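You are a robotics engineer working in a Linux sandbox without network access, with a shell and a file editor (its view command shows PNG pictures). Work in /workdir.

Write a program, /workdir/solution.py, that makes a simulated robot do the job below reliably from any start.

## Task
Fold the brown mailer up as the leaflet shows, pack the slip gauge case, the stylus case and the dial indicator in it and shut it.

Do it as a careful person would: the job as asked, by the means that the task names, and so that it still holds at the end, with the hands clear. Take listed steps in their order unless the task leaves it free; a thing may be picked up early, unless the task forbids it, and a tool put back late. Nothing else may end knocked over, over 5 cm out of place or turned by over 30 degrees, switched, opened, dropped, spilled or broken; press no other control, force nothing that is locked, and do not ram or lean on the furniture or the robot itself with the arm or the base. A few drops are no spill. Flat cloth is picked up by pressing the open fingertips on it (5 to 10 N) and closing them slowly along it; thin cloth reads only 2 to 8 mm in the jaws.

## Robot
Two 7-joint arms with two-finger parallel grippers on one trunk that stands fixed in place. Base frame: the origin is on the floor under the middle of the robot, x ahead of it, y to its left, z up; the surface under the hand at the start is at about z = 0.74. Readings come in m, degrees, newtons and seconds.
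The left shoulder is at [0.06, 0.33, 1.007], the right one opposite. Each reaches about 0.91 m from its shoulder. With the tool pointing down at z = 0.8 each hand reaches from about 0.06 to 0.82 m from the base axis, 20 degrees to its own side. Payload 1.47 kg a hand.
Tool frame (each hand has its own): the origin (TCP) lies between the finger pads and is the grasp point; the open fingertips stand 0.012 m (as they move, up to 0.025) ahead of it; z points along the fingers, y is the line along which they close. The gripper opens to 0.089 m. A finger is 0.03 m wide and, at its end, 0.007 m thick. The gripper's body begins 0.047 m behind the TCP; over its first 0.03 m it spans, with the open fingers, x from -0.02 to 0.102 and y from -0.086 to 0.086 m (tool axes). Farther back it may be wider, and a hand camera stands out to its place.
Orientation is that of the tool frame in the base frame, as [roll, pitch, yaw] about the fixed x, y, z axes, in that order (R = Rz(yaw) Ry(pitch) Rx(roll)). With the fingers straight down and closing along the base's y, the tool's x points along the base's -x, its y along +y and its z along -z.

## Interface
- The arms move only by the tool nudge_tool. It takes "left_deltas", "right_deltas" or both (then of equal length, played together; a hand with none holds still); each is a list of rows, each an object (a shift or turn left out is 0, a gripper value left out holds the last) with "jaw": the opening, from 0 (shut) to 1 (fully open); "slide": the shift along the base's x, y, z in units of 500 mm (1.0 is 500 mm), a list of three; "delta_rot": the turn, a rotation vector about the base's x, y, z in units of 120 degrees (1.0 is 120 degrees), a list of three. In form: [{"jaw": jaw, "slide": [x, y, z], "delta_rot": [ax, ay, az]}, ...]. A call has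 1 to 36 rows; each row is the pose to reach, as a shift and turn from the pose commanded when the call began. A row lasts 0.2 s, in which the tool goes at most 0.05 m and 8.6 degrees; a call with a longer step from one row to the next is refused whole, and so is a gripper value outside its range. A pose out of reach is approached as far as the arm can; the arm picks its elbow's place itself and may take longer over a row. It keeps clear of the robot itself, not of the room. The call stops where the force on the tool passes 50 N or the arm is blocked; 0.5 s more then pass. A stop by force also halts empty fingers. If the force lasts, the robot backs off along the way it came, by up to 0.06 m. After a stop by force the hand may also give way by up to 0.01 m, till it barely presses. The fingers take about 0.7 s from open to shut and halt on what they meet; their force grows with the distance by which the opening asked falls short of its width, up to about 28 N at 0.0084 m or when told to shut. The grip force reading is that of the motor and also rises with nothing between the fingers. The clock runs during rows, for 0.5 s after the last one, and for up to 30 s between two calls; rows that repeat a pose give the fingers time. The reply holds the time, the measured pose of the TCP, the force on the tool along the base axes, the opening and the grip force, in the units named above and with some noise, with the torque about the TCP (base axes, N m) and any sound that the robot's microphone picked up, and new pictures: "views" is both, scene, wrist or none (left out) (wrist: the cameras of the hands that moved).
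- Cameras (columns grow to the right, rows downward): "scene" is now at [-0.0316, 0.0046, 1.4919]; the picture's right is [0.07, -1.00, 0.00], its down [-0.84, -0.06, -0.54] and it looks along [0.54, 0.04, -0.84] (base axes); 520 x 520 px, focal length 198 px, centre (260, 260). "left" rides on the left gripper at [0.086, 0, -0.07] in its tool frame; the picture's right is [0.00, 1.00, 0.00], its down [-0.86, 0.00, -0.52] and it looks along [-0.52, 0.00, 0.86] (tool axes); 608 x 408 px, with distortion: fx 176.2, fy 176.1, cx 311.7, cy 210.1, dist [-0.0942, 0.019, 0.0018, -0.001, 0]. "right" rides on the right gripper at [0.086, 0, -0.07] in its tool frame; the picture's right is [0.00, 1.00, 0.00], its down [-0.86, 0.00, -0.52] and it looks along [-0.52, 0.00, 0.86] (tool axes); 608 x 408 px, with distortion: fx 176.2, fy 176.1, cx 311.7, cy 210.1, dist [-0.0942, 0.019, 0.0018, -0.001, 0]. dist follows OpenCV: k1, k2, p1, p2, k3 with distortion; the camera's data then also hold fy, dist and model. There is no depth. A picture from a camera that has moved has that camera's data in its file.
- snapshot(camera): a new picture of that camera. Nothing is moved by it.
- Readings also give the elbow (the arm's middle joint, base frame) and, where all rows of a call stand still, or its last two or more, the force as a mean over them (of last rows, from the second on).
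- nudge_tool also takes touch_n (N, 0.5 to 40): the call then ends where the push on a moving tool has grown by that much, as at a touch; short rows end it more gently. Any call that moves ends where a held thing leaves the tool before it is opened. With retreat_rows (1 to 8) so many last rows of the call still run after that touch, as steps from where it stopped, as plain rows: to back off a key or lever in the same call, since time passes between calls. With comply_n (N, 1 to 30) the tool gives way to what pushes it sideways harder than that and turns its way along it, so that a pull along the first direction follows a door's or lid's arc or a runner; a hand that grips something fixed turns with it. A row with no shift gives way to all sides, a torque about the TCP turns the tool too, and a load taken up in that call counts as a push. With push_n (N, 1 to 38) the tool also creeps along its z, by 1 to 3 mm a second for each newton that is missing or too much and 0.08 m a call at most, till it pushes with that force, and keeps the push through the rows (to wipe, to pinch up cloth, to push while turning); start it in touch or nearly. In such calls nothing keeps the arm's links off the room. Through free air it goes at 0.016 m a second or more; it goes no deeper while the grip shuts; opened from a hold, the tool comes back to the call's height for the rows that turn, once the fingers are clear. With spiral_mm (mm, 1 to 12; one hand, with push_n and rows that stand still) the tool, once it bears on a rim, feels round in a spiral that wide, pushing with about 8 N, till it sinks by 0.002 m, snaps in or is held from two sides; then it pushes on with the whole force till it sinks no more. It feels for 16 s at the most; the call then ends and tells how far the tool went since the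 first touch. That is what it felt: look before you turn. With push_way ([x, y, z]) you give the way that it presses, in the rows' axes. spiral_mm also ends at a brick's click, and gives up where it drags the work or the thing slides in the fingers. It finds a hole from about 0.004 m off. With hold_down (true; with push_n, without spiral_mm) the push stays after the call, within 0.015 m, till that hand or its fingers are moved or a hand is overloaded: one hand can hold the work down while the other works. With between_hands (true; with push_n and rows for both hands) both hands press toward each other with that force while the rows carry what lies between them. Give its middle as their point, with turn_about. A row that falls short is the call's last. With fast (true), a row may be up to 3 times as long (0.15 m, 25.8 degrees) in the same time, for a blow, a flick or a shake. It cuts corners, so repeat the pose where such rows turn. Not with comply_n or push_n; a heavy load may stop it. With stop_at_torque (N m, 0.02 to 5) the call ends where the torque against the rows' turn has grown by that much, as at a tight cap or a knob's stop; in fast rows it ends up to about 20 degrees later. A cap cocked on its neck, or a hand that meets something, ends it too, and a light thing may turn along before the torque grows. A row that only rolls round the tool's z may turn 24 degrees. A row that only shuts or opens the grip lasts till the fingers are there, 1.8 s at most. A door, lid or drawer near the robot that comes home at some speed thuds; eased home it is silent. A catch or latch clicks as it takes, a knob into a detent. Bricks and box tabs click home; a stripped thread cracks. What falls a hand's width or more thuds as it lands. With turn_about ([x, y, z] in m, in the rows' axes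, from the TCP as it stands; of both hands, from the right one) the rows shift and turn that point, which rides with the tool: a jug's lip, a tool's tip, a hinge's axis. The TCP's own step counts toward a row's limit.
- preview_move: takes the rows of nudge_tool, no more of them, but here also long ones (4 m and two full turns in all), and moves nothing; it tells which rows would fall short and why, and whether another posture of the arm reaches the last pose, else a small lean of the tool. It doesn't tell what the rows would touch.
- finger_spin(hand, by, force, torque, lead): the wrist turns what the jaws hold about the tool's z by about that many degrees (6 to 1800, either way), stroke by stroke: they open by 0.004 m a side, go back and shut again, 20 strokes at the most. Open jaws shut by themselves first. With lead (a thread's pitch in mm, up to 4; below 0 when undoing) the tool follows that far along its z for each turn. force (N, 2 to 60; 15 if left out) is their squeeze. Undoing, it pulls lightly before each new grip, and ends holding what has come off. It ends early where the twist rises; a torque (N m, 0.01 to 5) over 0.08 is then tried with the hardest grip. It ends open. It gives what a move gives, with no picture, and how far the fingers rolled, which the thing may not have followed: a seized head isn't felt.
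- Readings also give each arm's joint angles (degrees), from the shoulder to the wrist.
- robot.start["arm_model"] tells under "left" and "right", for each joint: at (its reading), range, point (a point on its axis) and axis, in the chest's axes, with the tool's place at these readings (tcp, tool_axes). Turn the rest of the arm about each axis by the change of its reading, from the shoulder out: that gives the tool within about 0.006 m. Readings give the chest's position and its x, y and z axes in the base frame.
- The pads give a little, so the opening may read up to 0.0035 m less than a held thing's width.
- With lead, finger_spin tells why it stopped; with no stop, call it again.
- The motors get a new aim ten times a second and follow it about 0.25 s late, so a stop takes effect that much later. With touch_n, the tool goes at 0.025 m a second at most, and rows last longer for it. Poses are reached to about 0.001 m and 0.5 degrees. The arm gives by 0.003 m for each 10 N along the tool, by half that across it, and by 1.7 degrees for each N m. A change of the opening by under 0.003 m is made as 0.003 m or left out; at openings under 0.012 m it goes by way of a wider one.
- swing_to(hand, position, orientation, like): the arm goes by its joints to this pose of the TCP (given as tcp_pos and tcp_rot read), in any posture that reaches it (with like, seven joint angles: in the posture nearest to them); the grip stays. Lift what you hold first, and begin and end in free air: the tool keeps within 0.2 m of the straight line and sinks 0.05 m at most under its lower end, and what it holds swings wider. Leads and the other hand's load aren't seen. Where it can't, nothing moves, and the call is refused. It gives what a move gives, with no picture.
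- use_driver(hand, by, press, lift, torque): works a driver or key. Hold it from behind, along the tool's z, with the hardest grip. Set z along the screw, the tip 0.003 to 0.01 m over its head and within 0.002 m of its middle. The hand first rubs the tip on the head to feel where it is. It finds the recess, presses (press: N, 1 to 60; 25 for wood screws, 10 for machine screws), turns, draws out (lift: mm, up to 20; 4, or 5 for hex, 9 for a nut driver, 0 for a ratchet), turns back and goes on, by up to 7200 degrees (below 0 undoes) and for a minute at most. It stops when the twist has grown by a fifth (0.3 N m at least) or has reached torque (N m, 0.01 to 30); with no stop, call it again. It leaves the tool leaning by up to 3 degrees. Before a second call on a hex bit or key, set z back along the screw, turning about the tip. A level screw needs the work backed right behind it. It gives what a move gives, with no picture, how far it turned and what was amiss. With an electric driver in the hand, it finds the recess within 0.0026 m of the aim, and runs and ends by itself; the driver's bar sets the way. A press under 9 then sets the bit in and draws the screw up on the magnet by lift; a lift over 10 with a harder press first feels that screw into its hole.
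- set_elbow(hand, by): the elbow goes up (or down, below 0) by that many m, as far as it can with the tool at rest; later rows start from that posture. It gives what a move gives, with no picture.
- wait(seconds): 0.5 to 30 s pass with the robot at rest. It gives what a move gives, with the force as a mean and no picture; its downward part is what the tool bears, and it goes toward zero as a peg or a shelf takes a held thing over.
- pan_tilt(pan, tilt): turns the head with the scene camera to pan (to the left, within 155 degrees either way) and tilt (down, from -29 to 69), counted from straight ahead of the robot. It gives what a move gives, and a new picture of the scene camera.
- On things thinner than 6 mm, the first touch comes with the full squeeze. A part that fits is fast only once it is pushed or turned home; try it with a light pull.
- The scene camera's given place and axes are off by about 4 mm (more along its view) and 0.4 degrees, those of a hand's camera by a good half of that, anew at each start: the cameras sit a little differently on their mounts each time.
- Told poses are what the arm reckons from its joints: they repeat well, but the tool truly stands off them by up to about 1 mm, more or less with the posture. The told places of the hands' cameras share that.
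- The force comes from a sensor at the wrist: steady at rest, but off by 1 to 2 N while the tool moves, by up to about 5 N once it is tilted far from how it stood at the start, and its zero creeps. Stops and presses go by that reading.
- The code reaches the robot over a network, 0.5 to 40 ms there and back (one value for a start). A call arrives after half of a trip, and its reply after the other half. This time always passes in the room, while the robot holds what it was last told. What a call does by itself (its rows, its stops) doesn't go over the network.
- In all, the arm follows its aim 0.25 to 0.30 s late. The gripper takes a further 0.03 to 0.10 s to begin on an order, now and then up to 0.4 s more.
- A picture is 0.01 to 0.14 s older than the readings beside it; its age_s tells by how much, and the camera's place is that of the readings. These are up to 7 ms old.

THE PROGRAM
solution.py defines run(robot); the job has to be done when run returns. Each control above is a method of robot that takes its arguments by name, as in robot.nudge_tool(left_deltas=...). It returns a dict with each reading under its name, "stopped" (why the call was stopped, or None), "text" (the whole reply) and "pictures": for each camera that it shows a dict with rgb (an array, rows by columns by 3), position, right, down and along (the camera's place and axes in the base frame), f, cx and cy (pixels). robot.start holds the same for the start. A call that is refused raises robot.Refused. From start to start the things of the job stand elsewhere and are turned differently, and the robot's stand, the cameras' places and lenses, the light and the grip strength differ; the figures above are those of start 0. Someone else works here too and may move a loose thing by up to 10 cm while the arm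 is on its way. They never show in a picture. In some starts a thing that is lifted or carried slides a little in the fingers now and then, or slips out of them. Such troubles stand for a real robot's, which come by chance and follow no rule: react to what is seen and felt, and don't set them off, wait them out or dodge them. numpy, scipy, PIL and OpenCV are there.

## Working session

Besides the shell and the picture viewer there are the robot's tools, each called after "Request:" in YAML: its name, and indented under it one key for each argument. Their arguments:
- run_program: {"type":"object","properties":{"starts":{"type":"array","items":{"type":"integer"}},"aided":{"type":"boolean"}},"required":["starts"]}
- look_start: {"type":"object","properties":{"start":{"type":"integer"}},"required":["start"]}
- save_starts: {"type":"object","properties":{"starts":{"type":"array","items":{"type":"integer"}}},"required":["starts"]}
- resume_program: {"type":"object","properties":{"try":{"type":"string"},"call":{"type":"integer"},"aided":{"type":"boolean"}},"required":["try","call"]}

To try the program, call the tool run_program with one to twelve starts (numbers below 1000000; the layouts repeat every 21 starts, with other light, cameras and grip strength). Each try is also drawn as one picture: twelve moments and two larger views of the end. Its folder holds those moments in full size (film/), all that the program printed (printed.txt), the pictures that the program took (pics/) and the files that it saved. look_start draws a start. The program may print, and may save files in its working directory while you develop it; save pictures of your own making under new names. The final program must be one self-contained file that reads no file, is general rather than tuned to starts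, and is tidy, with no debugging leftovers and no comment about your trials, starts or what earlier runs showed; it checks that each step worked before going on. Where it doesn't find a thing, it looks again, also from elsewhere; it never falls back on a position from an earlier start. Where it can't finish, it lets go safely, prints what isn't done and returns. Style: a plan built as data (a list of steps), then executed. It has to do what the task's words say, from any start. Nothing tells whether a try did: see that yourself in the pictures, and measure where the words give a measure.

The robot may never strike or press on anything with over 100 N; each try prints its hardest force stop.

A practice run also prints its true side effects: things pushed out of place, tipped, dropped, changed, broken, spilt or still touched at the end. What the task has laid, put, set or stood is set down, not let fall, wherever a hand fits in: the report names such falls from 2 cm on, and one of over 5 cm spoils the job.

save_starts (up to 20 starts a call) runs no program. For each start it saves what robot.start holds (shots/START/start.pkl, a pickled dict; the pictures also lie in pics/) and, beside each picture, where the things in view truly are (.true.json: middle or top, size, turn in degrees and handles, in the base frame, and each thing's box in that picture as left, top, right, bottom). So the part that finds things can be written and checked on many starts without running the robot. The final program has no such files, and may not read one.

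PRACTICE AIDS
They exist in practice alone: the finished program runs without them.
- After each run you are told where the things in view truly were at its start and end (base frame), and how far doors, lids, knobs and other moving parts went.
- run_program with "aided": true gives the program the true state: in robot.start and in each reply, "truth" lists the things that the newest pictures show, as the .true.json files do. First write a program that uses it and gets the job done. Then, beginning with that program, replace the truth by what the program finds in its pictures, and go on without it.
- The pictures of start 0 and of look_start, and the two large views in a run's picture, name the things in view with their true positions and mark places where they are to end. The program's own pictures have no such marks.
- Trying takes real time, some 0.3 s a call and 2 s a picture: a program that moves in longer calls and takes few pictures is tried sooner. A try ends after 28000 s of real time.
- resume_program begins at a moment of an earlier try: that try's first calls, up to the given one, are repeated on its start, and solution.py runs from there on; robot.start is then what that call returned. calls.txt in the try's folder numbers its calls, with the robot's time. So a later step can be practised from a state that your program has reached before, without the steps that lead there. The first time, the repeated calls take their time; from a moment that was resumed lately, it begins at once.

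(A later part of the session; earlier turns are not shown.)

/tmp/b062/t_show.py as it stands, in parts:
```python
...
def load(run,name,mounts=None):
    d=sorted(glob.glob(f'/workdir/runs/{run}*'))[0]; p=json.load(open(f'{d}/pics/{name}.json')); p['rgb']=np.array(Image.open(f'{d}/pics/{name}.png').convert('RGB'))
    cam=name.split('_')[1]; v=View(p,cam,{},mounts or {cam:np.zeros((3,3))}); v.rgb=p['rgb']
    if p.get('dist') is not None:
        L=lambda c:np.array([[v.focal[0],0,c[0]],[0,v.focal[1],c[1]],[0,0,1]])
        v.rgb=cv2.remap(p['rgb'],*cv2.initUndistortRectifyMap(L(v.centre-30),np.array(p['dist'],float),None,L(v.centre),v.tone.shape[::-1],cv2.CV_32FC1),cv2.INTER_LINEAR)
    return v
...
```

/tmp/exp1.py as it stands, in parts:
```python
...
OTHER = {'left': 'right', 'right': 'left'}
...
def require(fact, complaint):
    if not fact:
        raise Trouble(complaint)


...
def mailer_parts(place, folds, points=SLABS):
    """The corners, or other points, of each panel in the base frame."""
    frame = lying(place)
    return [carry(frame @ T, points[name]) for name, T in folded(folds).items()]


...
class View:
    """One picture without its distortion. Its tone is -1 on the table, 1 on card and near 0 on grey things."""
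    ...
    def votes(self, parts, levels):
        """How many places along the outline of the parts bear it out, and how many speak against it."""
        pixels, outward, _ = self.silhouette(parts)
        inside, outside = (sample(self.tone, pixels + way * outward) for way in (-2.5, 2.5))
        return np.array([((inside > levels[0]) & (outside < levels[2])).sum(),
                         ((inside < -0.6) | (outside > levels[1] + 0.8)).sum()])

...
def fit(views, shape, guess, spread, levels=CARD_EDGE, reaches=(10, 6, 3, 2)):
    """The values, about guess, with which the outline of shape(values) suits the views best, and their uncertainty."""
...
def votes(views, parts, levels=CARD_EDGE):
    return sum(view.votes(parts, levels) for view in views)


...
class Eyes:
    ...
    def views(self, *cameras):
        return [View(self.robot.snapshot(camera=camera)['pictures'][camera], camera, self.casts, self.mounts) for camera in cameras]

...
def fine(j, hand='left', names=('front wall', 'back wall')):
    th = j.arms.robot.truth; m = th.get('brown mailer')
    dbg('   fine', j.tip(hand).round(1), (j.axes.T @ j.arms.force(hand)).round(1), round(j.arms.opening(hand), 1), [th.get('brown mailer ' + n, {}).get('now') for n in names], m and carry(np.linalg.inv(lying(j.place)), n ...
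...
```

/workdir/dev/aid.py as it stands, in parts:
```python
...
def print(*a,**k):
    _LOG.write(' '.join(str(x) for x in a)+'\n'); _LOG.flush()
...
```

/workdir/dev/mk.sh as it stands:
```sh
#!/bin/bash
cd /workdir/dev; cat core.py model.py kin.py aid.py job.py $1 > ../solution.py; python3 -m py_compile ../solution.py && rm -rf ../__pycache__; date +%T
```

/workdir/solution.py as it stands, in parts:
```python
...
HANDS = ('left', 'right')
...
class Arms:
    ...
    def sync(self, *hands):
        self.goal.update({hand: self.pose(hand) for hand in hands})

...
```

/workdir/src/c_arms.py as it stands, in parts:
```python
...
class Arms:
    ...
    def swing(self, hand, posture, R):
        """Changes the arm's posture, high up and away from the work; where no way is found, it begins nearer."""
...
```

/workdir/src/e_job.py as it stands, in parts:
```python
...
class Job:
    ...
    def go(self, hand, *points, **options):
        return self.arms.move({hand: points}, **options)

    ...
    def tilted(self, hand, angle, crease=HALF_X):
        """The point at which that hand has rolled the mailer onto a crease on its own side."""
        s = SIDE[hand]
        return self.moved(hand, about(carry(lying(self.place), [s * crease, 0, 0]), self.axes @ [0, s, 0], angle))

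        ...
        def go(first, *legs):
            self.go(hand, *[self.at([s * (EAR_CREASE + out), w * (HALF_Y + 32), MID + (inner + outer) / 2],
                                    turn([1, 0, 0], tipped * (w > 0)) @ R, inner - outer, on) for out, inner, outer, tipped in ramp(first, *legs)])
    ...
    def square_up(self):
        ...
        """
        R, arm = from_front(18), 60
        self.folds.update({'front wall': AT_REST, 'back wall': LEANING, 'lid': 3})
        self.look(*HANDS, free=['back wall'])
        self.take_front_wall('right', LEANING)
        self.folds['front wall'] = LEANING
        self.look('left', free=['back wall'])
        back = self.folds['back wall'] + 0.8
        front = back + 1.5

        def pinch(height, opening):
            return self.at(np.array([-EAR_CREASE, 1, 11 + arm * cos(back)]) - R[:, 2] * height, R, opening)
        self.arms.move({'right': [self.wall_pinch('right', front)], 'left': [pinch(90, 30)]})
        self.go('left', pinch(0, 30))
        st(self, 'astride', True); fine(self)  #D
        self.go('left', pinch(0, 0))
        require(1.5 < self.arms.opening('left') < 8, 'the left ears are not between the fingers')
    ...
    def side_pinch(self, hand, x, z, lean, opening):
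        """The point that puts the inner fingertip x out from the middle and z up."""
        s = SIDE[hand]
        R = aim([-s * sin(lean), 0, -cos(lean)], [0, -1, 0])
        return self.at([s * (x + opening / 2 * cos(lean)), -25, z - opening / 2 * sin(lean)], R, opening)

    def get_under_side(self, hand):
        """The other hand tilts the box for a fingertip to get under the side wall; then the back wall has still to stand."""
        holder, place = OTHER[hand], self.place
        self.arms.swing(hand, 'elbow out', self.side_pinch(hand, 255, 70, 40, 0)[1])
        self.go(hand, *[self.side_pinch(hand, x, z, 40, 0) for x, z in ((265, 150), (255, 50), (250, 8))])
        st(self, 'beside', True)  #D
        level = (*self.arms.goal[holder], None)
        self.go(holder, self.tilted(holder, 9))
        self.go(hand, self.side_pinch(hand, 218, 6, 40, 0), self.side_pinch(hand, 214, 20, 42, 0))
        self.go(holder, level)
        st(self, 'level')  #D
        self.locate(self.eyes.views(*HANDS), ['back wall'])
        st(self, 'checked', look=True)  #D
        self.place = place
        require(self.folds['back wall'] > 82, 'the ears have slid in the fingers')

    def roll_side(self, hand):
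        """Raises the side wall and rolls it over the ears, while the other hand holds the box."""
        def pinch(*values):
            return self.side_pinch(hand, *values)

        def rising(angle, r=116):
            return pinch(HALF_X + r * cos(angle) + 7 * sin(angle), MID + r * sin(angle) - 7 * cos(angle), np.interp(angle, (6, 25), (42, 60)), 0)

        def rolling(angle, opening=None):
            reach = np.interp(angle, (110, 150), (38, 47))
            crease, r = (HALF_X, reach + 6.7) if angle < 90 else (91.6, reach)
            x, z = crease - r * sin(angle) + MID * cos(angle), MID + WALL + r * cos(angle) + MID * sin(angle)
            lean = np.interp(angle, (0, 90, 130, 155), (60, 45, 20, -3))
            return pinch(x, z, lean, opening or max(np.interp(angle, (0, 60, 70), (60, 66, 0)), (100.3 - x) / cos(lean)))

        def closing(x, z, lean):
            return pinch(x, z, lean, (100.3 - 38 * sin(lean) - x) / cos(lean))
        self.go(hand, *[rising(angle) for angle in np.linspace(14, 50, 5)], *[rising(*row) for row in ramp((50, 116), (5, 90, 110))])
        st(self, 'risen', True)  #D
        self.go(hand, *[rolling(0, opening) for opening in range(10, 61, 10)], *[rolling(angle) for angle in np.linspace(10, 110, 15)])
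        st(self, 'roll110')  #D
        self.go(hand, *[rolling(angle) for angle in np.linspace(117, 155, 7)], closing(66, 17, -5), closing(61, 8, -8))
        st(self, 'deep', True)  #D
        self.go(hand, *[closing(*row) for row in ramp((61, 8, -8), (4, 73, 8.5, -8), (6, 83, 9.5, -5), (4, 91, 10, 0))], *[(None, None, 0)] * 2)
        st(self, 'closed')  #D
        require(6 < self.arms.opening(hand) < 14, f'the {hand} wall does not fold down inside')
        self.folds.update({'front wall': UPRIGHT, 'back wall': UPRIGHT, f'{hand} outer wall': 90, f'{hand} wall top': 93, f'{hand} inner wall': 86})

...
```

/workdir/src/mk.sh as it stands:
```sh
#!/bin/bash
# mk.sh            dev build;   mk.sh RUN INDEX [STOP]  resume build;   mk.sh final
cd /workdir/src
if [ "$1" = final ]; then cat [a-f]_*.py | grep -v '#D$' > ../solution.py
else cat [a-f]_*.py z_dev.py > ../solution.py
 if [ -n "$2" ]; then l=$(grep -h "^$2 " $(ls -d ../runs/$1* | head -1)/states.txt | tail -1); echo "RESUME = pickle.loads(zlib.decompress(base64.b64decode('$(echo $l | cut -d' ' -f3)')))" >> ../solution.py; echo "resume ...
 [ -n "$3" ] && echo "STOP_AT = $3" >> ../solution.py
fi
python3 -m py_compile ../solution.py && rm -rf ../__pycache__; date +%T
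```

```bash
cd /workdir/runs/069_start225; grep -n "^== \(7\|8\|9\|12\|13\) " log.txt; grep snapshot calls.txt | awk '{printf "%s ", $1}'; echo; ls pics | grep png | tr '\n' ' '; cat /workdir/src/d_vision.py
```

```text
100:== 7 set the walls square call 167 t296 real 830
129:== 7 set the walls square call 192 t326 real 922
149:== 8 get under the right wall call 217 t360 real 1007
157:== 9 roll the right wall over its ears call 225 t370 real 1046
167:== 12 get under the left wall call 235 t398 real 1144
175:== 13 roll the left wall over its ears call 243 t410 real 1186
6 7 8 10 11 13 22 23 25 30 33 34 35 37 46 47 53 54 60 61 67 68 74 75 77 80 83 84 105 106 108 109 125 136 137 139 140 154 155 169 170 175 186 187 188 189 198 199 204 216 224 225 242 243 258 259 262 277 278 280 281 284 299 300 302 303 306 316 317 319 320 330 331 363 364 
000_left.png 000_right.png 000_scene.png 007_scene.png 008_left.png 009_right.png 012_left.png 013_right.png 016_right.png 027_left.png 028_right.png 031_left.png 036_left.png 040_scene.png 041_left.png 042_right.png 044_left.png 056_left.png 057_right.png 065_left.png 066_right.png 073_left.png 074_right.png 082_left.png 083_right.png 090_left.png 091_right.png 093_left.png 097_right.png 101_left.png 102_right.png 127_left.png 128_right.png 130_left.png 131_right.png 150_left.png 162_left.png 163_right.png 166_left.png 167_right.png 183_left.png 184_right.png 200_left.png 201_right.png 207_left.png 219_right.png 220_scene.png 221_left.png 222_right.png 231_left.png 232_right.png 238_left.png 251_right.png 259_left.png 260_right.png 279_left.png 280_right.png 296_left.png 297_right.png 301_right.png 317_left.png 318_right.png 320_left.png 321_right.png 324_right.png 340_left.png 341_right.png 343_left.png 344_right.png 347_left.png 358_left.png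 359_right.png 361_left.png 362_right.png 373_left.png 374_right.png 408_left.png 409_right.png 

# ---------------------------------------------------------------- seeing

def sample(image, uv):
    """The image's values at these pixels; 0 outside it."""
    flat = np.clip(uv.reshape(-1, 2), -9, 9999).astype(np.float32)
    rows = np.vstack([flat, np.zeros((-len(flat) % 512 + 512, 2), np.float32)]).reshape(-1, 512, 2)
    return cv2.remap(image, rows, None, cv2.INTER_LINEAR).ravel()[:len(flat)].reshape(uv.shape[:-1])


class View:
    """One picture without its distortion. Its tone is -1 on the table, 1 on card and near 0 on grey things."""

    def __init__(self, picture, camera, casts, mounts):
        self.camera, self.mounts = camera, mounts
        self.told = np.array(picture['position']) * 1000
        self.axes = np.array([picture[k] for k in ('right', 'down', 'along')], float)
        self.focal = np.array([picture['f'], picture.get('fy', picture['f'])])
        self.centre = np.array([picture['cx'], picture['cy']], float)
        rgb = np.asarray(picture['rgb'], np.float32)
        if picture.get('dist') is not None:
            lens = lambda centre: np.array([[self.focal[0], 0, centre[0]], [0, self.focal[1], centre[1]], [0, 0, 1]])
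            maps = cv2.initUndistortRectifyMap(lens(self.centre), np.array(picture['dist'], float), None, lens(self.centre + 30),
                                               (rgb.shape[1] + 60, rgb.shape[0] + 60), cv2.CV_32FC1)
            rgb, self.centre = cv2.remap(rgb, *maps, cv2.INTER_LINEAR), self.centre + 30
        red, green, _ = cv2.split(cv2.GaussianBlur(rgb, (0, 0), 0.6))
        teal = (red < 0.92 * green) & (green > 60)
        if teal.mean() > 0.08 or camera not in casts:
            casts[camera] = 0.8 / np.median(red[teal] / green[teal]) if teal.any() else 1.0
        self.bright = red * np.float32(casts[camera])
        self.tone = (self.bright - green) / (self.bright + green + 8) / 0.103

    def project(self, points):
        """The pixels of these points, far outside the picture for those behind the camera."""
        shift, on_hand, of_arm = self.mounts[self.camera]
        seen = ((points - self.told) @ (twisted(of_arm) @ self.axes.T) - shift) @ twisted(on_hand)
        depth = seen[..., 2:]
        return np.where(depth > 10, self.centre + self.focal * seen[..., :2] / np.maximum(depth, 10), -1e4)

    def cover(self, parts):
        """The pixels that these convex parts cover, and the two corners of each edge round each of them."""
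        mask = np.zeros(self.tone.shape, np.float32)
        edges, first = [np.zeros((0, 2), int)], 0
        for part in parts:
            uv = self.project(part)
            if np.abs(uv).max() < 3000:
                hull = cv2.convexHull(uv.astype(np.float32), returnPoints=False).ravel()
                cv2.fillConvexPoly(mask, np.round(uv[hull] * 8).astype(np.int32), 1, shift=3)
                edges.append(first + np.stack([hull, np.roll(hull, -1)], 1))
            first += len(part)
        return mask, np.vstack(edges)

    def silhouette(self, parts):
        """Pixels along the outline of the parts, with the outward direction and the edge of each."""
        mask, edges = self.cover(parts)
        a, b = self.project(np.vstack(parts))[edges.T]
        sizes = np.linalg.norm(b - a, axis=1)
        counts = np.diff(np.floor(np.cumsum(sizes) / 3), prepend=0).astype(int)
        which = np.repeat(np.arange(len(edges)), counts)
        share = (np.arange(len(which)) - (np.cumsum(counts) - counts)[which] + 0.5) / counts[which]
        pixels = a[which] + (b - a)[which] * share[:, None]
        outward = (b - a)[which][:, ::-1] * (1, -1) / sizes[which, None]
        keep = ((sample(mask, pixels + 2 * outward) + sample(mask, pixels + 4 * outward) < 0.1)
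                & (sample(mask, pixels - 3 * outward) > 0.9))
        return pixels[keep], outward[keep], edges[which[keep]]

    def marks(self, parts, levels, reach):
        """Where, within reach of the outline of the parts, the tone falls through these levels."""
        pixels, outward, edges = self.silhouette(parts)
        offsets = np.arange(-reach - 2.5, reach + 3, 0.5)
        tones = sample(self.tone, pixels[:, None] + offsets[:, None] * outward[:, None])
        high, middle, low = levels
        inner, outer = tones[:, 5:-6], tones[:, 6:-5]
        found = (inner >= middle) & (outer < middle) & (tones[:, :-11] > high) & (tones[:, 11:] < low)
        shifts = np.where(found, offsets[5:-6] + 0.5 * (inner - middle) / np.maximum(inner - outer, 1e-6), 99)
        shift = shifts[np.arange(len(shifts)), np.abs(shifts).argmin(1)]
        keep = shift < 99
        return (pixels + shift[:, None] * outward)[keep], edges[keep]

    def votes(self, parts, levels):
        """How many places along the outline of the parts bear it out, and how many speak against it."""
        pixels, outward, _ = self.silhouette(parts)
        inside, outside = (sample(self.tone, pixels + way * outward) for way in (-2.5, 2.5))
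        return np.array([((inside > levels[0]) & (outside < levels[2])).sum(),
                         ((inside < -0.6) | (outside > levels[1] + 0.8)).sum()])

    def clutter(self, points, mailer):
        """The share of these points at which something bright shows that is neither the table nor the mailer."""
        uv = self.project(points)
        return ((sample(self.tone, uv) > -0.5) & (sample(self.bright, uv) > 60) & (sample(self.cover(mailer)[0], uv) < 0.5)).mean()

    def misses(self, corners, marks):
        pixels, edges = marks
        a, b = self.project(corners)[edges.T]
        along, off = b - a, pixels - a
        return (along[:, 0] * off[:, 1] - along[:, 1] * off[:, 0]) / (np.linalg.norm(along, axis=1) + 1e-9)


def fit(views, shape, guess, spread, levels=CARD_EDGE, reaches=(10, 6, 3, 2)):
    """The values, about guess, with which the outline of shape(values) suits the views best, and their uncertainty."""
    guess, spread = np.array(guess, float), np.array(spread, float)
    values = guess.copy()
    for reach in reaches:
        parts = shape(values)
        marks = [view.marks(parts, levels, reach) for view in views]

        def misses(values):
            corners = np.vstack(shape(values))
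            return np.concatenate([view.misses(corners, found) for view, found in zip(views, marks)])
        now = misses(values)
        slopes = np.stack([(misses(values + step) - now) / 0.05 for step in 0.05 * np.eye(len(values))], 1)
        change = np.zeros(len(values))
        for scale in (1, 0.5, 0.3, 0.25, 0.25):
            weights = 0.1 / (1 + ((now + slopes @ change) / (scale * reach)) ** 2)
            normal = slopes.T * weights @ slopes + np.diag(spread ** -2)
            change = -np.linalg.solve(normal, slopes.T * weights @ now + (values - guess) / spread ** 2)
        values += change
    return values, np.sqrt(np.diag(np.linalg.inv(normal)))


def votes(views, parts, levels=CARD_EDGE):
    return sum(view.votes(parts, levels) for view in views)


def merit(views, parts, levels=CARD_EDGE):
    return votes(views, parts, levels) @ (1, -1)


def search(views, specks, worth, around, span, steps, count=1):
    """Places, within span of around, at which the specks of a thing fall on the pixels of most worth, each with their mean worth."""
    maps = [worth(view).astype(np.float32) for view in views]

    def scored(around, span, step):
        xs, ys, yaws = (c + d * np.arange(-(s // d), s // d + 1) for c, s, d in zip(around, span, step))
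        shifts = at_height(lattice(xs, ys), TABLE)[:, None]
        scores = [sum(sample(image, view.project(specks @ turn(UP, yaw).T + shifts)).sum(1) for view, image in zip(views, maps))
                  for yaw in yaws]
        return lattice(xs, ys, yaws), np.transpose(scores).ravel()
    coarse, fine = np.array(steps)
    places, scores = scored(around, span, coarse)
    for _ in range(count):
        best = places[scores.argmax()]
        scores[(np.abs(places - best) < 2.5 * coarse).all(1)] = -np.inf
        near, worths = scored(best, coarse, fine)
        yield near[worths.argmax()], worths.max() / len(specks) / len(views)


def search_mailer(views, folds, around, span):
    specks = np.vstack(mailer_parts((0, 0, 0), folds, SPECKS)) - TABLE * UP
    worth = lambda view: np.interp(view.tone, (-0.9, -0.3, 0.5, 0.9), (-1.5, 0, 0, 1))
    return [place for place, _ in search(views, specks, worth, around, span, [(25, 25, 10), (6, 6, 2.5)], count=5)]


class Chart:
    """The table top as the views show it, in cells of the base frame."""
    CELL = 4
    XS, YS = np.arange(200, 1000, CELL), np.arange(-760, 760, CELL)
    CELLS = lattice(XS, YS).reshape(len(XS), len(YS), 2)

    def __init__(self, views):
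        seen = np.any([sample(view.tone, view.project(at_height(self.CELLS, TABLE))) < -0.6 for view in views], 0)
        self.bare = cv2.morphologyEx(seen.astype(np.uint8), cv2.MORPH_OPEN, np.ones((3, 3), np.uint8))
        require(self.bare.mean() > 0.1, 'the table is not in view')
        self.front = self.XS[self.bare.mean(1) > 0.2].min()
        self.right, self.left = self.YS[self.bare.mean(0) > 0.2][[0, -1]]

    def add(self, parts):
        """Counts the cells under and closely round these parts as table, as far as the table goes."""
        under = np.zeros_like(self.bare)
        for part in parts:
            cells = (part[:, 1::-1] - (self.YS[0], self.XS[0])) / self.CELL
            cv2.fillConvexPoly(under, cv2.convexHull(np.round(cells).astype(np.int32)), 1)
        self.bare |= cv2.dilate(under, np.ones((9, 9), np.uint8)) & (self.XS >= self.front)[:, None]

    def free(self, points):
        """For each point, whether no more than the table and the things of the job is there."""
        cells = (points[..., 1::-1] - (self.YS[0], self.XS[0])) / self.CELL
        return sample(self.bare.astype(np.float32), cells) > 0.5

    def near(self, place, radius):
        return (self.bare > 0) & (np.linalg.norm(self.CELLS - place[:2], axis=2) < radius)

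    @classmethod
    def candidates(cls, views, item, mailer, allowed):
        """Allowed cells where the item's colour lies with table or mailer all round it, the likeliest first."""
        def disc(radius):
            offsets = lattice(*[np.arange(-20, 21) * cls.CELL] * 2)
            return (np.linalg.norm(offsets, axis=1) <= radius).reshape(41, 41).astype(np.float32)
        core, ring = disc(0.6 * item.radius), disc(item.radius + 22) - disc(item.radius + 8)
        scores = []
        for view in views:
            uv = view.project(at_height(cls.CELLS, TABLE + item.top))
            tone, covered = sample(view.tone, uv), sample(view.cover(mailer)[0], uv) > 0.5
            like = (tone > item.tones[0]) & (tone < item.tones[1]) & ~covered & (sample(view.bright, uv) > 45)
            share = lambda mask, kernel: cv2.filter2D(mask.astype(np.float32), -1, kernel / kernel.sum())
            scores.append(share(like, core) * share((tone < -0.55) | covered, ring) ** 2)
        score = (np.max(scores, 0) + np.mean(scores, 0)) * allowed
        for _ in range(3):
            if score.max() < 0.12:
                return
            best = cls.CELLS[np.unravel_index(score.argmax(), score.shape)]
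            score[np.linalg.norm(cls.CELLS - best, axis=2) < 50] = 0
            yield best


def fit_item(views, item, mailer, around):
    """The item's place near around, with its stem along x if it has one; None if it doesn't stand out there by itself."""
    low, high = item.tones
    worth = lambda view: np.where(view.tone < -0.6, -1, np.where((view.tone > low) & (view.tone < high), 1, 0.3))
    guess, _ = next(search(views, at_height(filling(item.outline, 6), item.top), worth, (*around[:2], 0),
                           (21, 21, 0 if item.stem else 90), [(7, 7, 15), (2, 2, 3)]))
    place, _ = fit(views, item.parts, guess, (15, 15, 0.1 if item.stem else 20), item.edge, (6, 4, 3, 2))
    parts = item.parts(place)
    agree, against = votes(views, parts, item.edge)
    clearest = max(views, key=lambda view: view.votes(parts, item.edge)[0])
    if (agree < 0.3 * max(len(view.silhouette(parts)[0]) for view in views) or against > 0.7 * agree
            or clearest.clutter(carry(lying(place), item.ring), mailer) > 0.27):
        return None
    if item.stem:
        yaws = np.arange(0, 360, 3)
        line = lambda aside: np.array([carry(lying([*place[:2], yaw]), lattice(range(29, item.stem - 3, 2), [aside], [8])) for yaw in yaws])
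        tone = lambda aside: sum(np.minimum(sample(view.tone, view.project(line(aside))), 0.3).mean(1) for view in views)
        place[2] = yaws[(tone(0) - np.maximum(tone(-7), tone(7))).argmax()]
    return place


def find_item(views, item, mailer, allowed):
    for around in Chart.candidates(views, item, mailer, allowed):
        place = fit_item(views, item, mailer, around)
        if place is not None:
            return place
    return None


def find_packed(views, item, box, folds):
    """The item's place in the frame of the open box, or None if the hand cameras don't show it there."""
    low, high = item.tints
    panels = dict(zip(PANELS, mailer_parts(box, folds)))
    room = carry(lying(box), at_height(rectangle(-88, 88, -58, 58), CARD + item.top))

    def worth(view):
        hidden = view.cover([panels['front wall'], panels[f'{view.camera} inner wall']])[0]
        return np.where(hidden, -0.1, np.where((view.tone > low) & (view.tone < high) & (view.cover([room])[0] > 0), 1, -0.4))
    place, score = next(search(views, at_height(filling(item.outline, 3), CARD + item.top), worth, box,
                               (36, 66, 0 if item.stem else 90), [(6, 6, 15), (1, 1, 3)]))
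    place = np.array([*carry(np.linalg.inv(lying(box)), [*place[:2], TABLE])[:2], place[2] - box[2]])
    dbg('  inbox', place.round(), round(score, 2))  #D
    return place if score > 0.25 else None


class Eyes:
    """The three cameras, with their colour casts and their mounts: a shift and a twist on the hand, and a twist of the arm."""

    def __init__(self, robot):
        self.robot = robot
        self.casts = {}
        self.mounts = {camera: np.zeros((3, 3)) for camera in ('scene', *HANDS)}

    def views(self, *cameras):
        return [View(self.robot.snapshot(camera=camera)['pictures'][camera], camera, self.casts, self.mounts) for camera in cameras]

    def calibrate(self, views, place):
        """Fits the mounts of the cameras to their views of the flat blank; tells whether these then agree."""
        before, cameras = dict(self.mounts), sorted({view.camera for view in views})

        def shape(values):
            self.mounts.update(zip(cameras, values[3:].reshape(-1, 3, 3)))
            return mailer_parts(values[:3], {})
        guess = [*place, *np.ravel([before[camera] for camera in cameras])]
        spread = [10, 10, 4, *np.repeat([(2.5, 0.3, 0.2) if camera in HANDS else (4, 0.4, 0.1) for camera in cameras], 3)]
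        parts = shape(fit(views, shape, guess, spread, reaches=(10, 8, 6, 4, 3, 2))[0])
        if all(agree > 3 * against for agree, against in (view.votes(parts, CARD_EDGE) for view in views if view.camera in HANDS)):
            return True
        self.mounts.update(before)
        return False
```

```bash
cd /workdir/runs/069_start225/pics; python3 -c "
from PIL import Image
ims=[Image.open(f).convert('RGB') for f in ('259_left.png','260_right.png','279_left.png','280_right.png')]
W=Image.new('RGB',(1216,816))
for i,m in enumerate(ims): W.paste(m,((i%2)*608,(i//2)*408))
W.save('/tmp/v.png')"; cat 259_left.json | head -c 700
```

```text
{"position": [0.3738, 0.0853, 0.814], "right": [-0.0009, 1.0, -0.0038], "down": [0.6546, 0.0034, 0.756], "along": [0.756, -0.0018, -0.6546], "f": 176.2, "cx": 311.7, "cy": 210.1, "fy": 176.1, "dist": [-0.0942, 0.019, 0.0018, -0.001, 0], "model": "radial", "age_s": 0.047}
```

View /tmp/v.png

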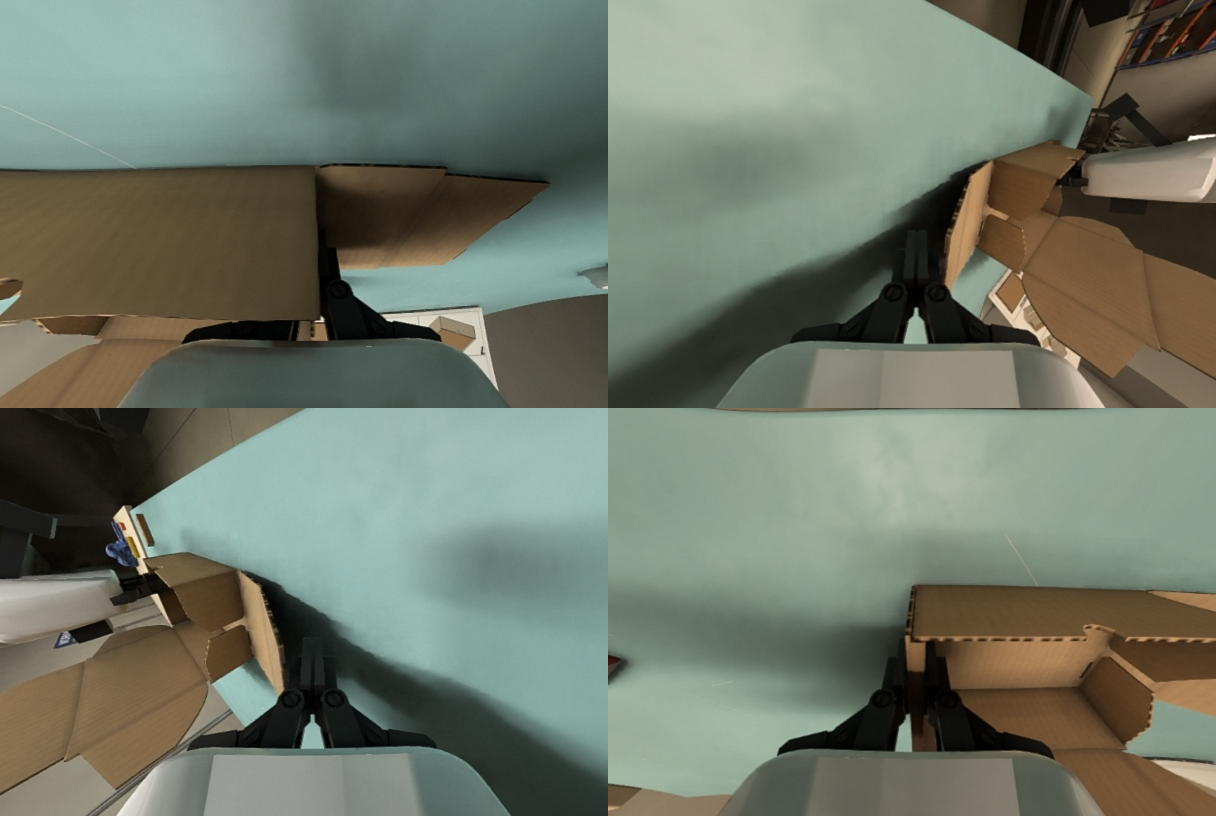

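```bash
cd /workdir/src; cat > /tmp/off.py <<'E'
import sys, json, pickle, zlib, base64, glob, os
import numpy as np
from PIL import Image
os.chdir('/tmp')
src = ''.join(open(f).read() for f in sorted(glob.glob('/workdir/src/[a-e]_*.py')))
def dbg(*a): print(*a)
def st(*a, **k): pass
exec(src)
np.set_printoptions(precision=2, suppress=True, linewidth=200)
def state(run, index, which=0):
    l = [x for x in open(run + '/states.txt') if x.startswith(f'{index} ')][which]
    return pickle.loads(zlib.decompress(base64.b64decode(l.split()[2])))['job']
def view(run, name, s):
    p = json.load(open(f'{run}/pics/{name}.json')); p['rgb'] = np.array(Image.open(f'{run}/pics/{name}.png').convert('RGB'))
    return View(p, name.split('_')[1], dict(s['casts']), dict(s['mounts']))
E
cat > /tmp/t1.py <<'E'
exec(open('/tmp/off.py').read())
for run, idx in (('069_start225', 7), ('062_start214', 7), ('062_start217', 7), ('057_start115', 7), ('051_start13', 7)):
    run = '/workdir/runs/' + run
    try: s = state(run, idx, 1)
    except Exception as e: print(run, e); continue
    names = sorted(os.path.basename(f)[:-4] for f in glob.glob(run + '/pics/*scene.png'))
    print(run, names, s['place'], s['folds']['back wall'])
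    for n in names[2:]:
        v = view(run, n, s)
        for start in (88, 80):
            shape = lambda x: mailer_parts(x[:3], {**s['folds'], 'back wall': x[3]})
            val, d = fit([v], shape, [*s['place'], start], [12, 12, 5, 8])
            shape1 = lambda x: mailer_parts(s['place'], {**s['folds'], 'back wall': x[0]})
            print('  ', n, val, d, votes([v], shape(val)), fit([v], shape1, [start], [8]))
E
timeout 300 python3 /tmp/t1.py; cd /workdir/runs/069_start225/pics; python3 -c "
from PIL import Image
Image.open('220_scene.png').crop((160,130,400,330)).resize((960,800),Image.BICUBIC).save('/tmp/v.png')"
```

```text
/workdir/runs/069_start225 ['000_scene', '007_scene', '040_scene', '220_scene'] [489.99 -10.66 -90.04] 83.95809603951096
   040_scene [491.03 -11.04 -89.77  86.72] [11.48 11.93  4.91  6.76] [  1 124] (array([87.53]), array([5.23]))
   040_scene [490.12 -10.59 -90.07  80.18] [10.71 11.82  4.88  5.54] [  2 127] (array([80.14]), array([5.19]))
   220_scene [490.83 -10.35 -89.89  84.91] [2.27 3.47 1.07 1.5 ] [89  3] (array([84.69]), array([1.39]))
   220_scene [490.56 -10.37 -89.88  84.6 ] [2.27 3.44 1.06 1.5 ] [92  3] (array([84.43]), array([1.4]))
/workdir/runs/062_start214 list index out of range
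/workdir/runs/062_start217 list index out of range
/workdir/runs/057_start115 list index out of range
/workdir/runs/051_start13 list index out of range
```

View /tmp/v.png

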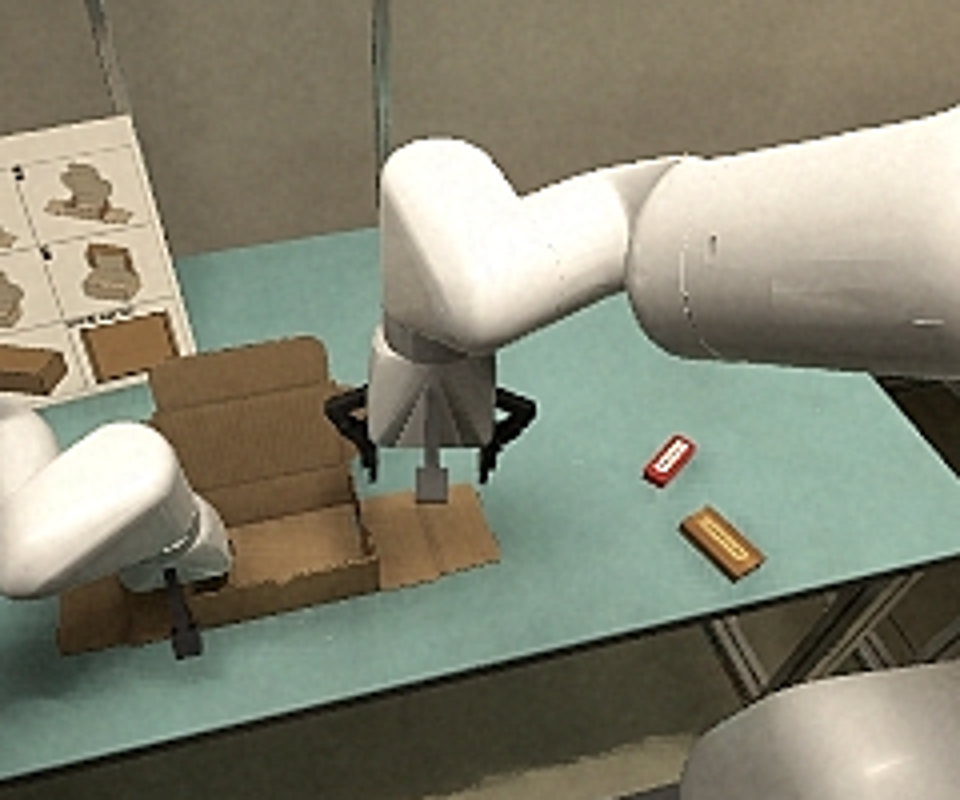

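```bash
cd /workdir/src && python3 - <<'E'
s = open('e_job.py').read()
a = s.index("    def get_under_side(self, hand):"); b = s.index("    def roll_side(self, hand):")
s = s[:a] + '''    def back_wall_from_afar(self, guess):
        """The angle of the back wall as the head camera sees it, by the lid that stands on it."""
        def shape(values):
            return mailer_parts(self.place, {**self.folds, 'back wall': values[0]})
        return fit(self.eyes.views('scene'), shape, [guess], [8])[0][0]

    def get_under_side(self, hand):
        """The other hand tilts the box for a fingertip to get under the side wall; the back wall has to stay as it is."""
        holder = OTHER[hand]
        self.arms.swing(hand, 'elbow out', self.side_pinch(hand, 255, 70, 40, 0)[1])
        self.go(hand, *[self.side_pinch(hand, x, z, 40, 0) for x, z in ((265, 150), (255, 50), (250, 8))])
        st(self, 'beside', True)  #D
        before, level = self.back_wall_from_afar(self.folds['back wall']), (*self.arms.goal[holder], None)
        self.go(holder, self.tilted(holder, 9))
        self.go(hand, self.side_pinch(hand, 218, 6, 40, 0), self.side_pinch(hand, 214, 20, 42, 0))
        self.go(holder, level)
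        after = self.back_wall_from_afar(before)
        st(self, f'checked {before:.1f} {after:.1f}'); fine(self)  #D
        require(abs(after - before) < 3.5, 'the walls have given way in the fingers')

''' + s[b:]
s = s.replace("front = back + 1.5", "front = back + 0.5")
open('e_job.py', 'w').write(s)
E
sed -n 200,224p ../runs/059_start209/calls.txt; cut -d' ' -f1,2 ../runs/062_start209/states.txt | tr '\n' ';'
```

```text
200 341.6 s snapshot
201 343.1 s nudge_tool
202 344.4 s nudge_tool
203 345.6 s nudge_tool
204 347.7 s nudge_tool
205 351.0 s nudge_tool
206 352.0 s nudge_tool
207 353.0 s nudge_tool
208 353.9 s nudge_tool
209 354.9 s nudge_tool
210 357.0 s nudge_tool
211 359.8 s nudge_tool
212 359.8 s snapshot
213 361.0 s nudge_tool
214 362.6 s nudge_tool
215 366.2 s swing_to
216 368.9 s nudge_tool
217 369.9 s nudge_tool
218 370.9 s nudge_tool
219 371.8 s nudge_tool
220 374.6 s nudge_tool
221 379.9 s nudge_tool
222 382.3 s nudge_tool
223 386.5 s nudge_tool
224 388.1 s nudge_tool
0 0;1 8;2 89;3 102;4 127;5 158;6 173;7 188;8 208;9 218;10 222;11 223;12 224;13 234;14 238;15 239;16 243;17 265;18 287;19 304;20 317;21 320;22 328;23 335;24 345;
```

```bash
cd /workdir/src && ./mk.sh 062_start209 8 12 && cat >> ../solution.py <<'E'
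def HOOK(j):
    j.arms.sync(*HANDS)
    swing, go = j.arms.swing, j.go
    j.arms.swing = lambda *a: None
    def once(*a, **k): j.go = go; j.arms.swing = swing
    j.go = once
    return 8, True
E
```

```text
resume 062_start209 call 208
20:52:30
```

Request:
resume_program:
  try: "059_start209"
  call: 216
  aided: true

```text
start 209: the program ran to its end; ended at 491 s after 103 calls; force stops 0; side effects: none; picture: runs/070_start209/film.png
truly, at the start (base frame, m): brown mailer middle [0.605, -0.089, 0.741], turned 54.0 degrees; slip gauge case middle [0.407, -0.362, 0.749], turned -168.0 degrees; brown mailer inside top [0.602, -0.087, 0.743], turned 54.0 degrees; stylus case middle [0.589, -0.384, 0.748], turned 68.0 degrees; dial indicator middle [0.439, 0.321, 0.748], turned -124.0 degrees; brown mailer right lid wing middle [0.52, 0.111, 0.741], turned to 0.0 degrees (shut 90.0, open 0.0); brown mailer lid middle [0.454, 0.021, 0.741], turned to -0.0 degrees (shut 90.0, open 0.0); brown mailer right back ear middle [0.602, 0.065, 0.741], turned to 0.0 degrees (shut 90.0, open 0.0); brown mailer tuck flap middle [0.383, 0.074, 0.741], turned to -0.0 degrees (shut 90.0, open 0.0); brown mailer back wall middle [0.529, -0.033, 0.741], turned to -0.0 degrees (shut 90.0, open 0.0); brown mailer left inner wall middle [0.485, -0.252, 0.741], turned to 0.0 degrees (shut 90.0, open 0.0); brown mailer right outer wall middle [0.682, 0.017, 0.741], turned to 0.0 degrees (shut 90.0, open 0.0); brown mailer left lid wing middle [0.388, -0.068, 0.741], turned to 0.0 degrees (shut 90.0, open 0.0); brown mailer left wall top middle [0.506, -0.224, 0.741], turned to 0.0 degrees (shut 90.0, open 0.0); brown mailer right wall top middle [0.703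, 0.046, 0.741], turned to 0.0 degrees (shut 90.0, open 0.0); brown mailer left outer wall middle [0.527, -0.195, 0.741], turned to 0.0 degrees (shut 90.0, open 0.0)
truly, at the end (base frame, m): brown mailer middle [0.474, 0.009, 0.798], turned -79.0 degrees; slip gauge case middle [0.426, -0.482, 0.749], turned -64.0 degrees; brown mailer inside top [0.477, 0.009, 0.795], turned -79.0 degrees; stylus case middle [0.575, -0.481, 0.748], turned 125.0 degrees; dial indicator middle [0.463, 0.46, 0.748], turned 143.0 degrees; brown mailer left front ear middle [0.473, 0.103, 0.865], turned to 93.8 degrees (shut 90.0, open 0.0); brown mailer left inner wall middle [0.437, 0.207, 0.799], turned to 0.5 degrees (shut 90.0, open 0.0); brown mailer right front ear middle [0.508, -0.08, 0.865], turned to 93.0 degrees (shut 90.0, open 0.0); brown mailer left wall top middle [0.443, 0.173, 0.798], turned to 0.5 degrees (shut 90.0, open 0.0); brown mailer left outer wall middle [0.45, 0.137, 0.798], turned to 0.0 degrees (shut 90.0, open 0.0); brown mailer front wall middle [0.469, 0.008, 0.881], turned to 58.1 degrees (shut 90.0, open 0.0); brown mailer right inner wall middle [0.511, -0.19, 0.798], turned to -1.0 degrees (shut 90.0, open 0.0); brown mailer right wall top middle [0.506, -0.155, 0.798], turned to -1.3 degrees (shut 90.0, open 0.0); brown mailer right outer wall middle [0.499, -0.12, 0.798], turned to -0.0 degrees (shut 90.0, open 0.0); brown mailer left back ear middle [0.511, 0.111, 0.769], turned to 93.4 degrees (shut 90.0, open 0.0); brown mailer right back ear middle [0.547, -0.072, 0.769], turned to 93.4 degrees (shut 90.0, open 0.0)
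truly, parts that move: brown mailer right lid wing turns from 90 (shut) to 0 (open) degrees: 0 at the start, 0 to 0 on the way, 0 at the end; brown mailer lid turns from 90 (shut) to 0 (open) degrees: -0 at the start, -0 to -0 on the way, -0 at the end; brown mailer right back ear turns from 90 (shut) to 0 (open) degrees: 0 at the start, 0 to 93.4 on the way, 93.4 at the end; brown mailer tuck flap turns from 90 (shut) to 0 (open) degrees: -0 at the start, -0 to -0 on the way, -0 at the end; brown mailer back wall turns from 90 (shut) to 0 (open) degrees: -0 at the start, -0 to 88.3 on the way, 66.4 at the end; brown mailer left inner wall turns from 90 (shut) to 0 (open) degrees: 0 at the start, 0 to 0.5 on the way, 0.5 at the end; brown mailer right outer wall turns from 90 (shut) to 0 (open) degrees: 0 at the start, -0.5 to 13.7 on the way, -0 at the end; brown mailer left lid wing turns from 90 (shut) to 0 (open) degrees: 0 at the start, -1.3 to 0 on the way, 0 at the end
Could not get under the right wall: the walls have given way in the fingers.
Could not set the walls square: the mailer is not to be seen in the state that it should be in.
Could not set the walls square: the mailer is not to be seen in the state that it should be in.
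Could not set the walls square: the mailer is not to be seen in the state that it should be in.
Could not set the walls square: the mailer is not to be seen in the state that it should be in.
Could not set the walls square: the mailer is not to be seen in the state that it should be in.
Could not set the walls square: the mailer is not to be seen in the state that it should be in.
Not done: set the walls square; get under the right wall; roll the right wall over its ears; click the right tabs home; take hold of the right wall; get under the left wall; roll the left wall over its ears; click the left tabs home; let go of the right wall; bring the elbows up; pack the slip gauge case; pack the stylus case; pack the dial indicator; take hold of the wings; fold the wings in; take hold of the tuck flap; fold the tuck flap; shut the lid; make sure that the lid stays shut.
```

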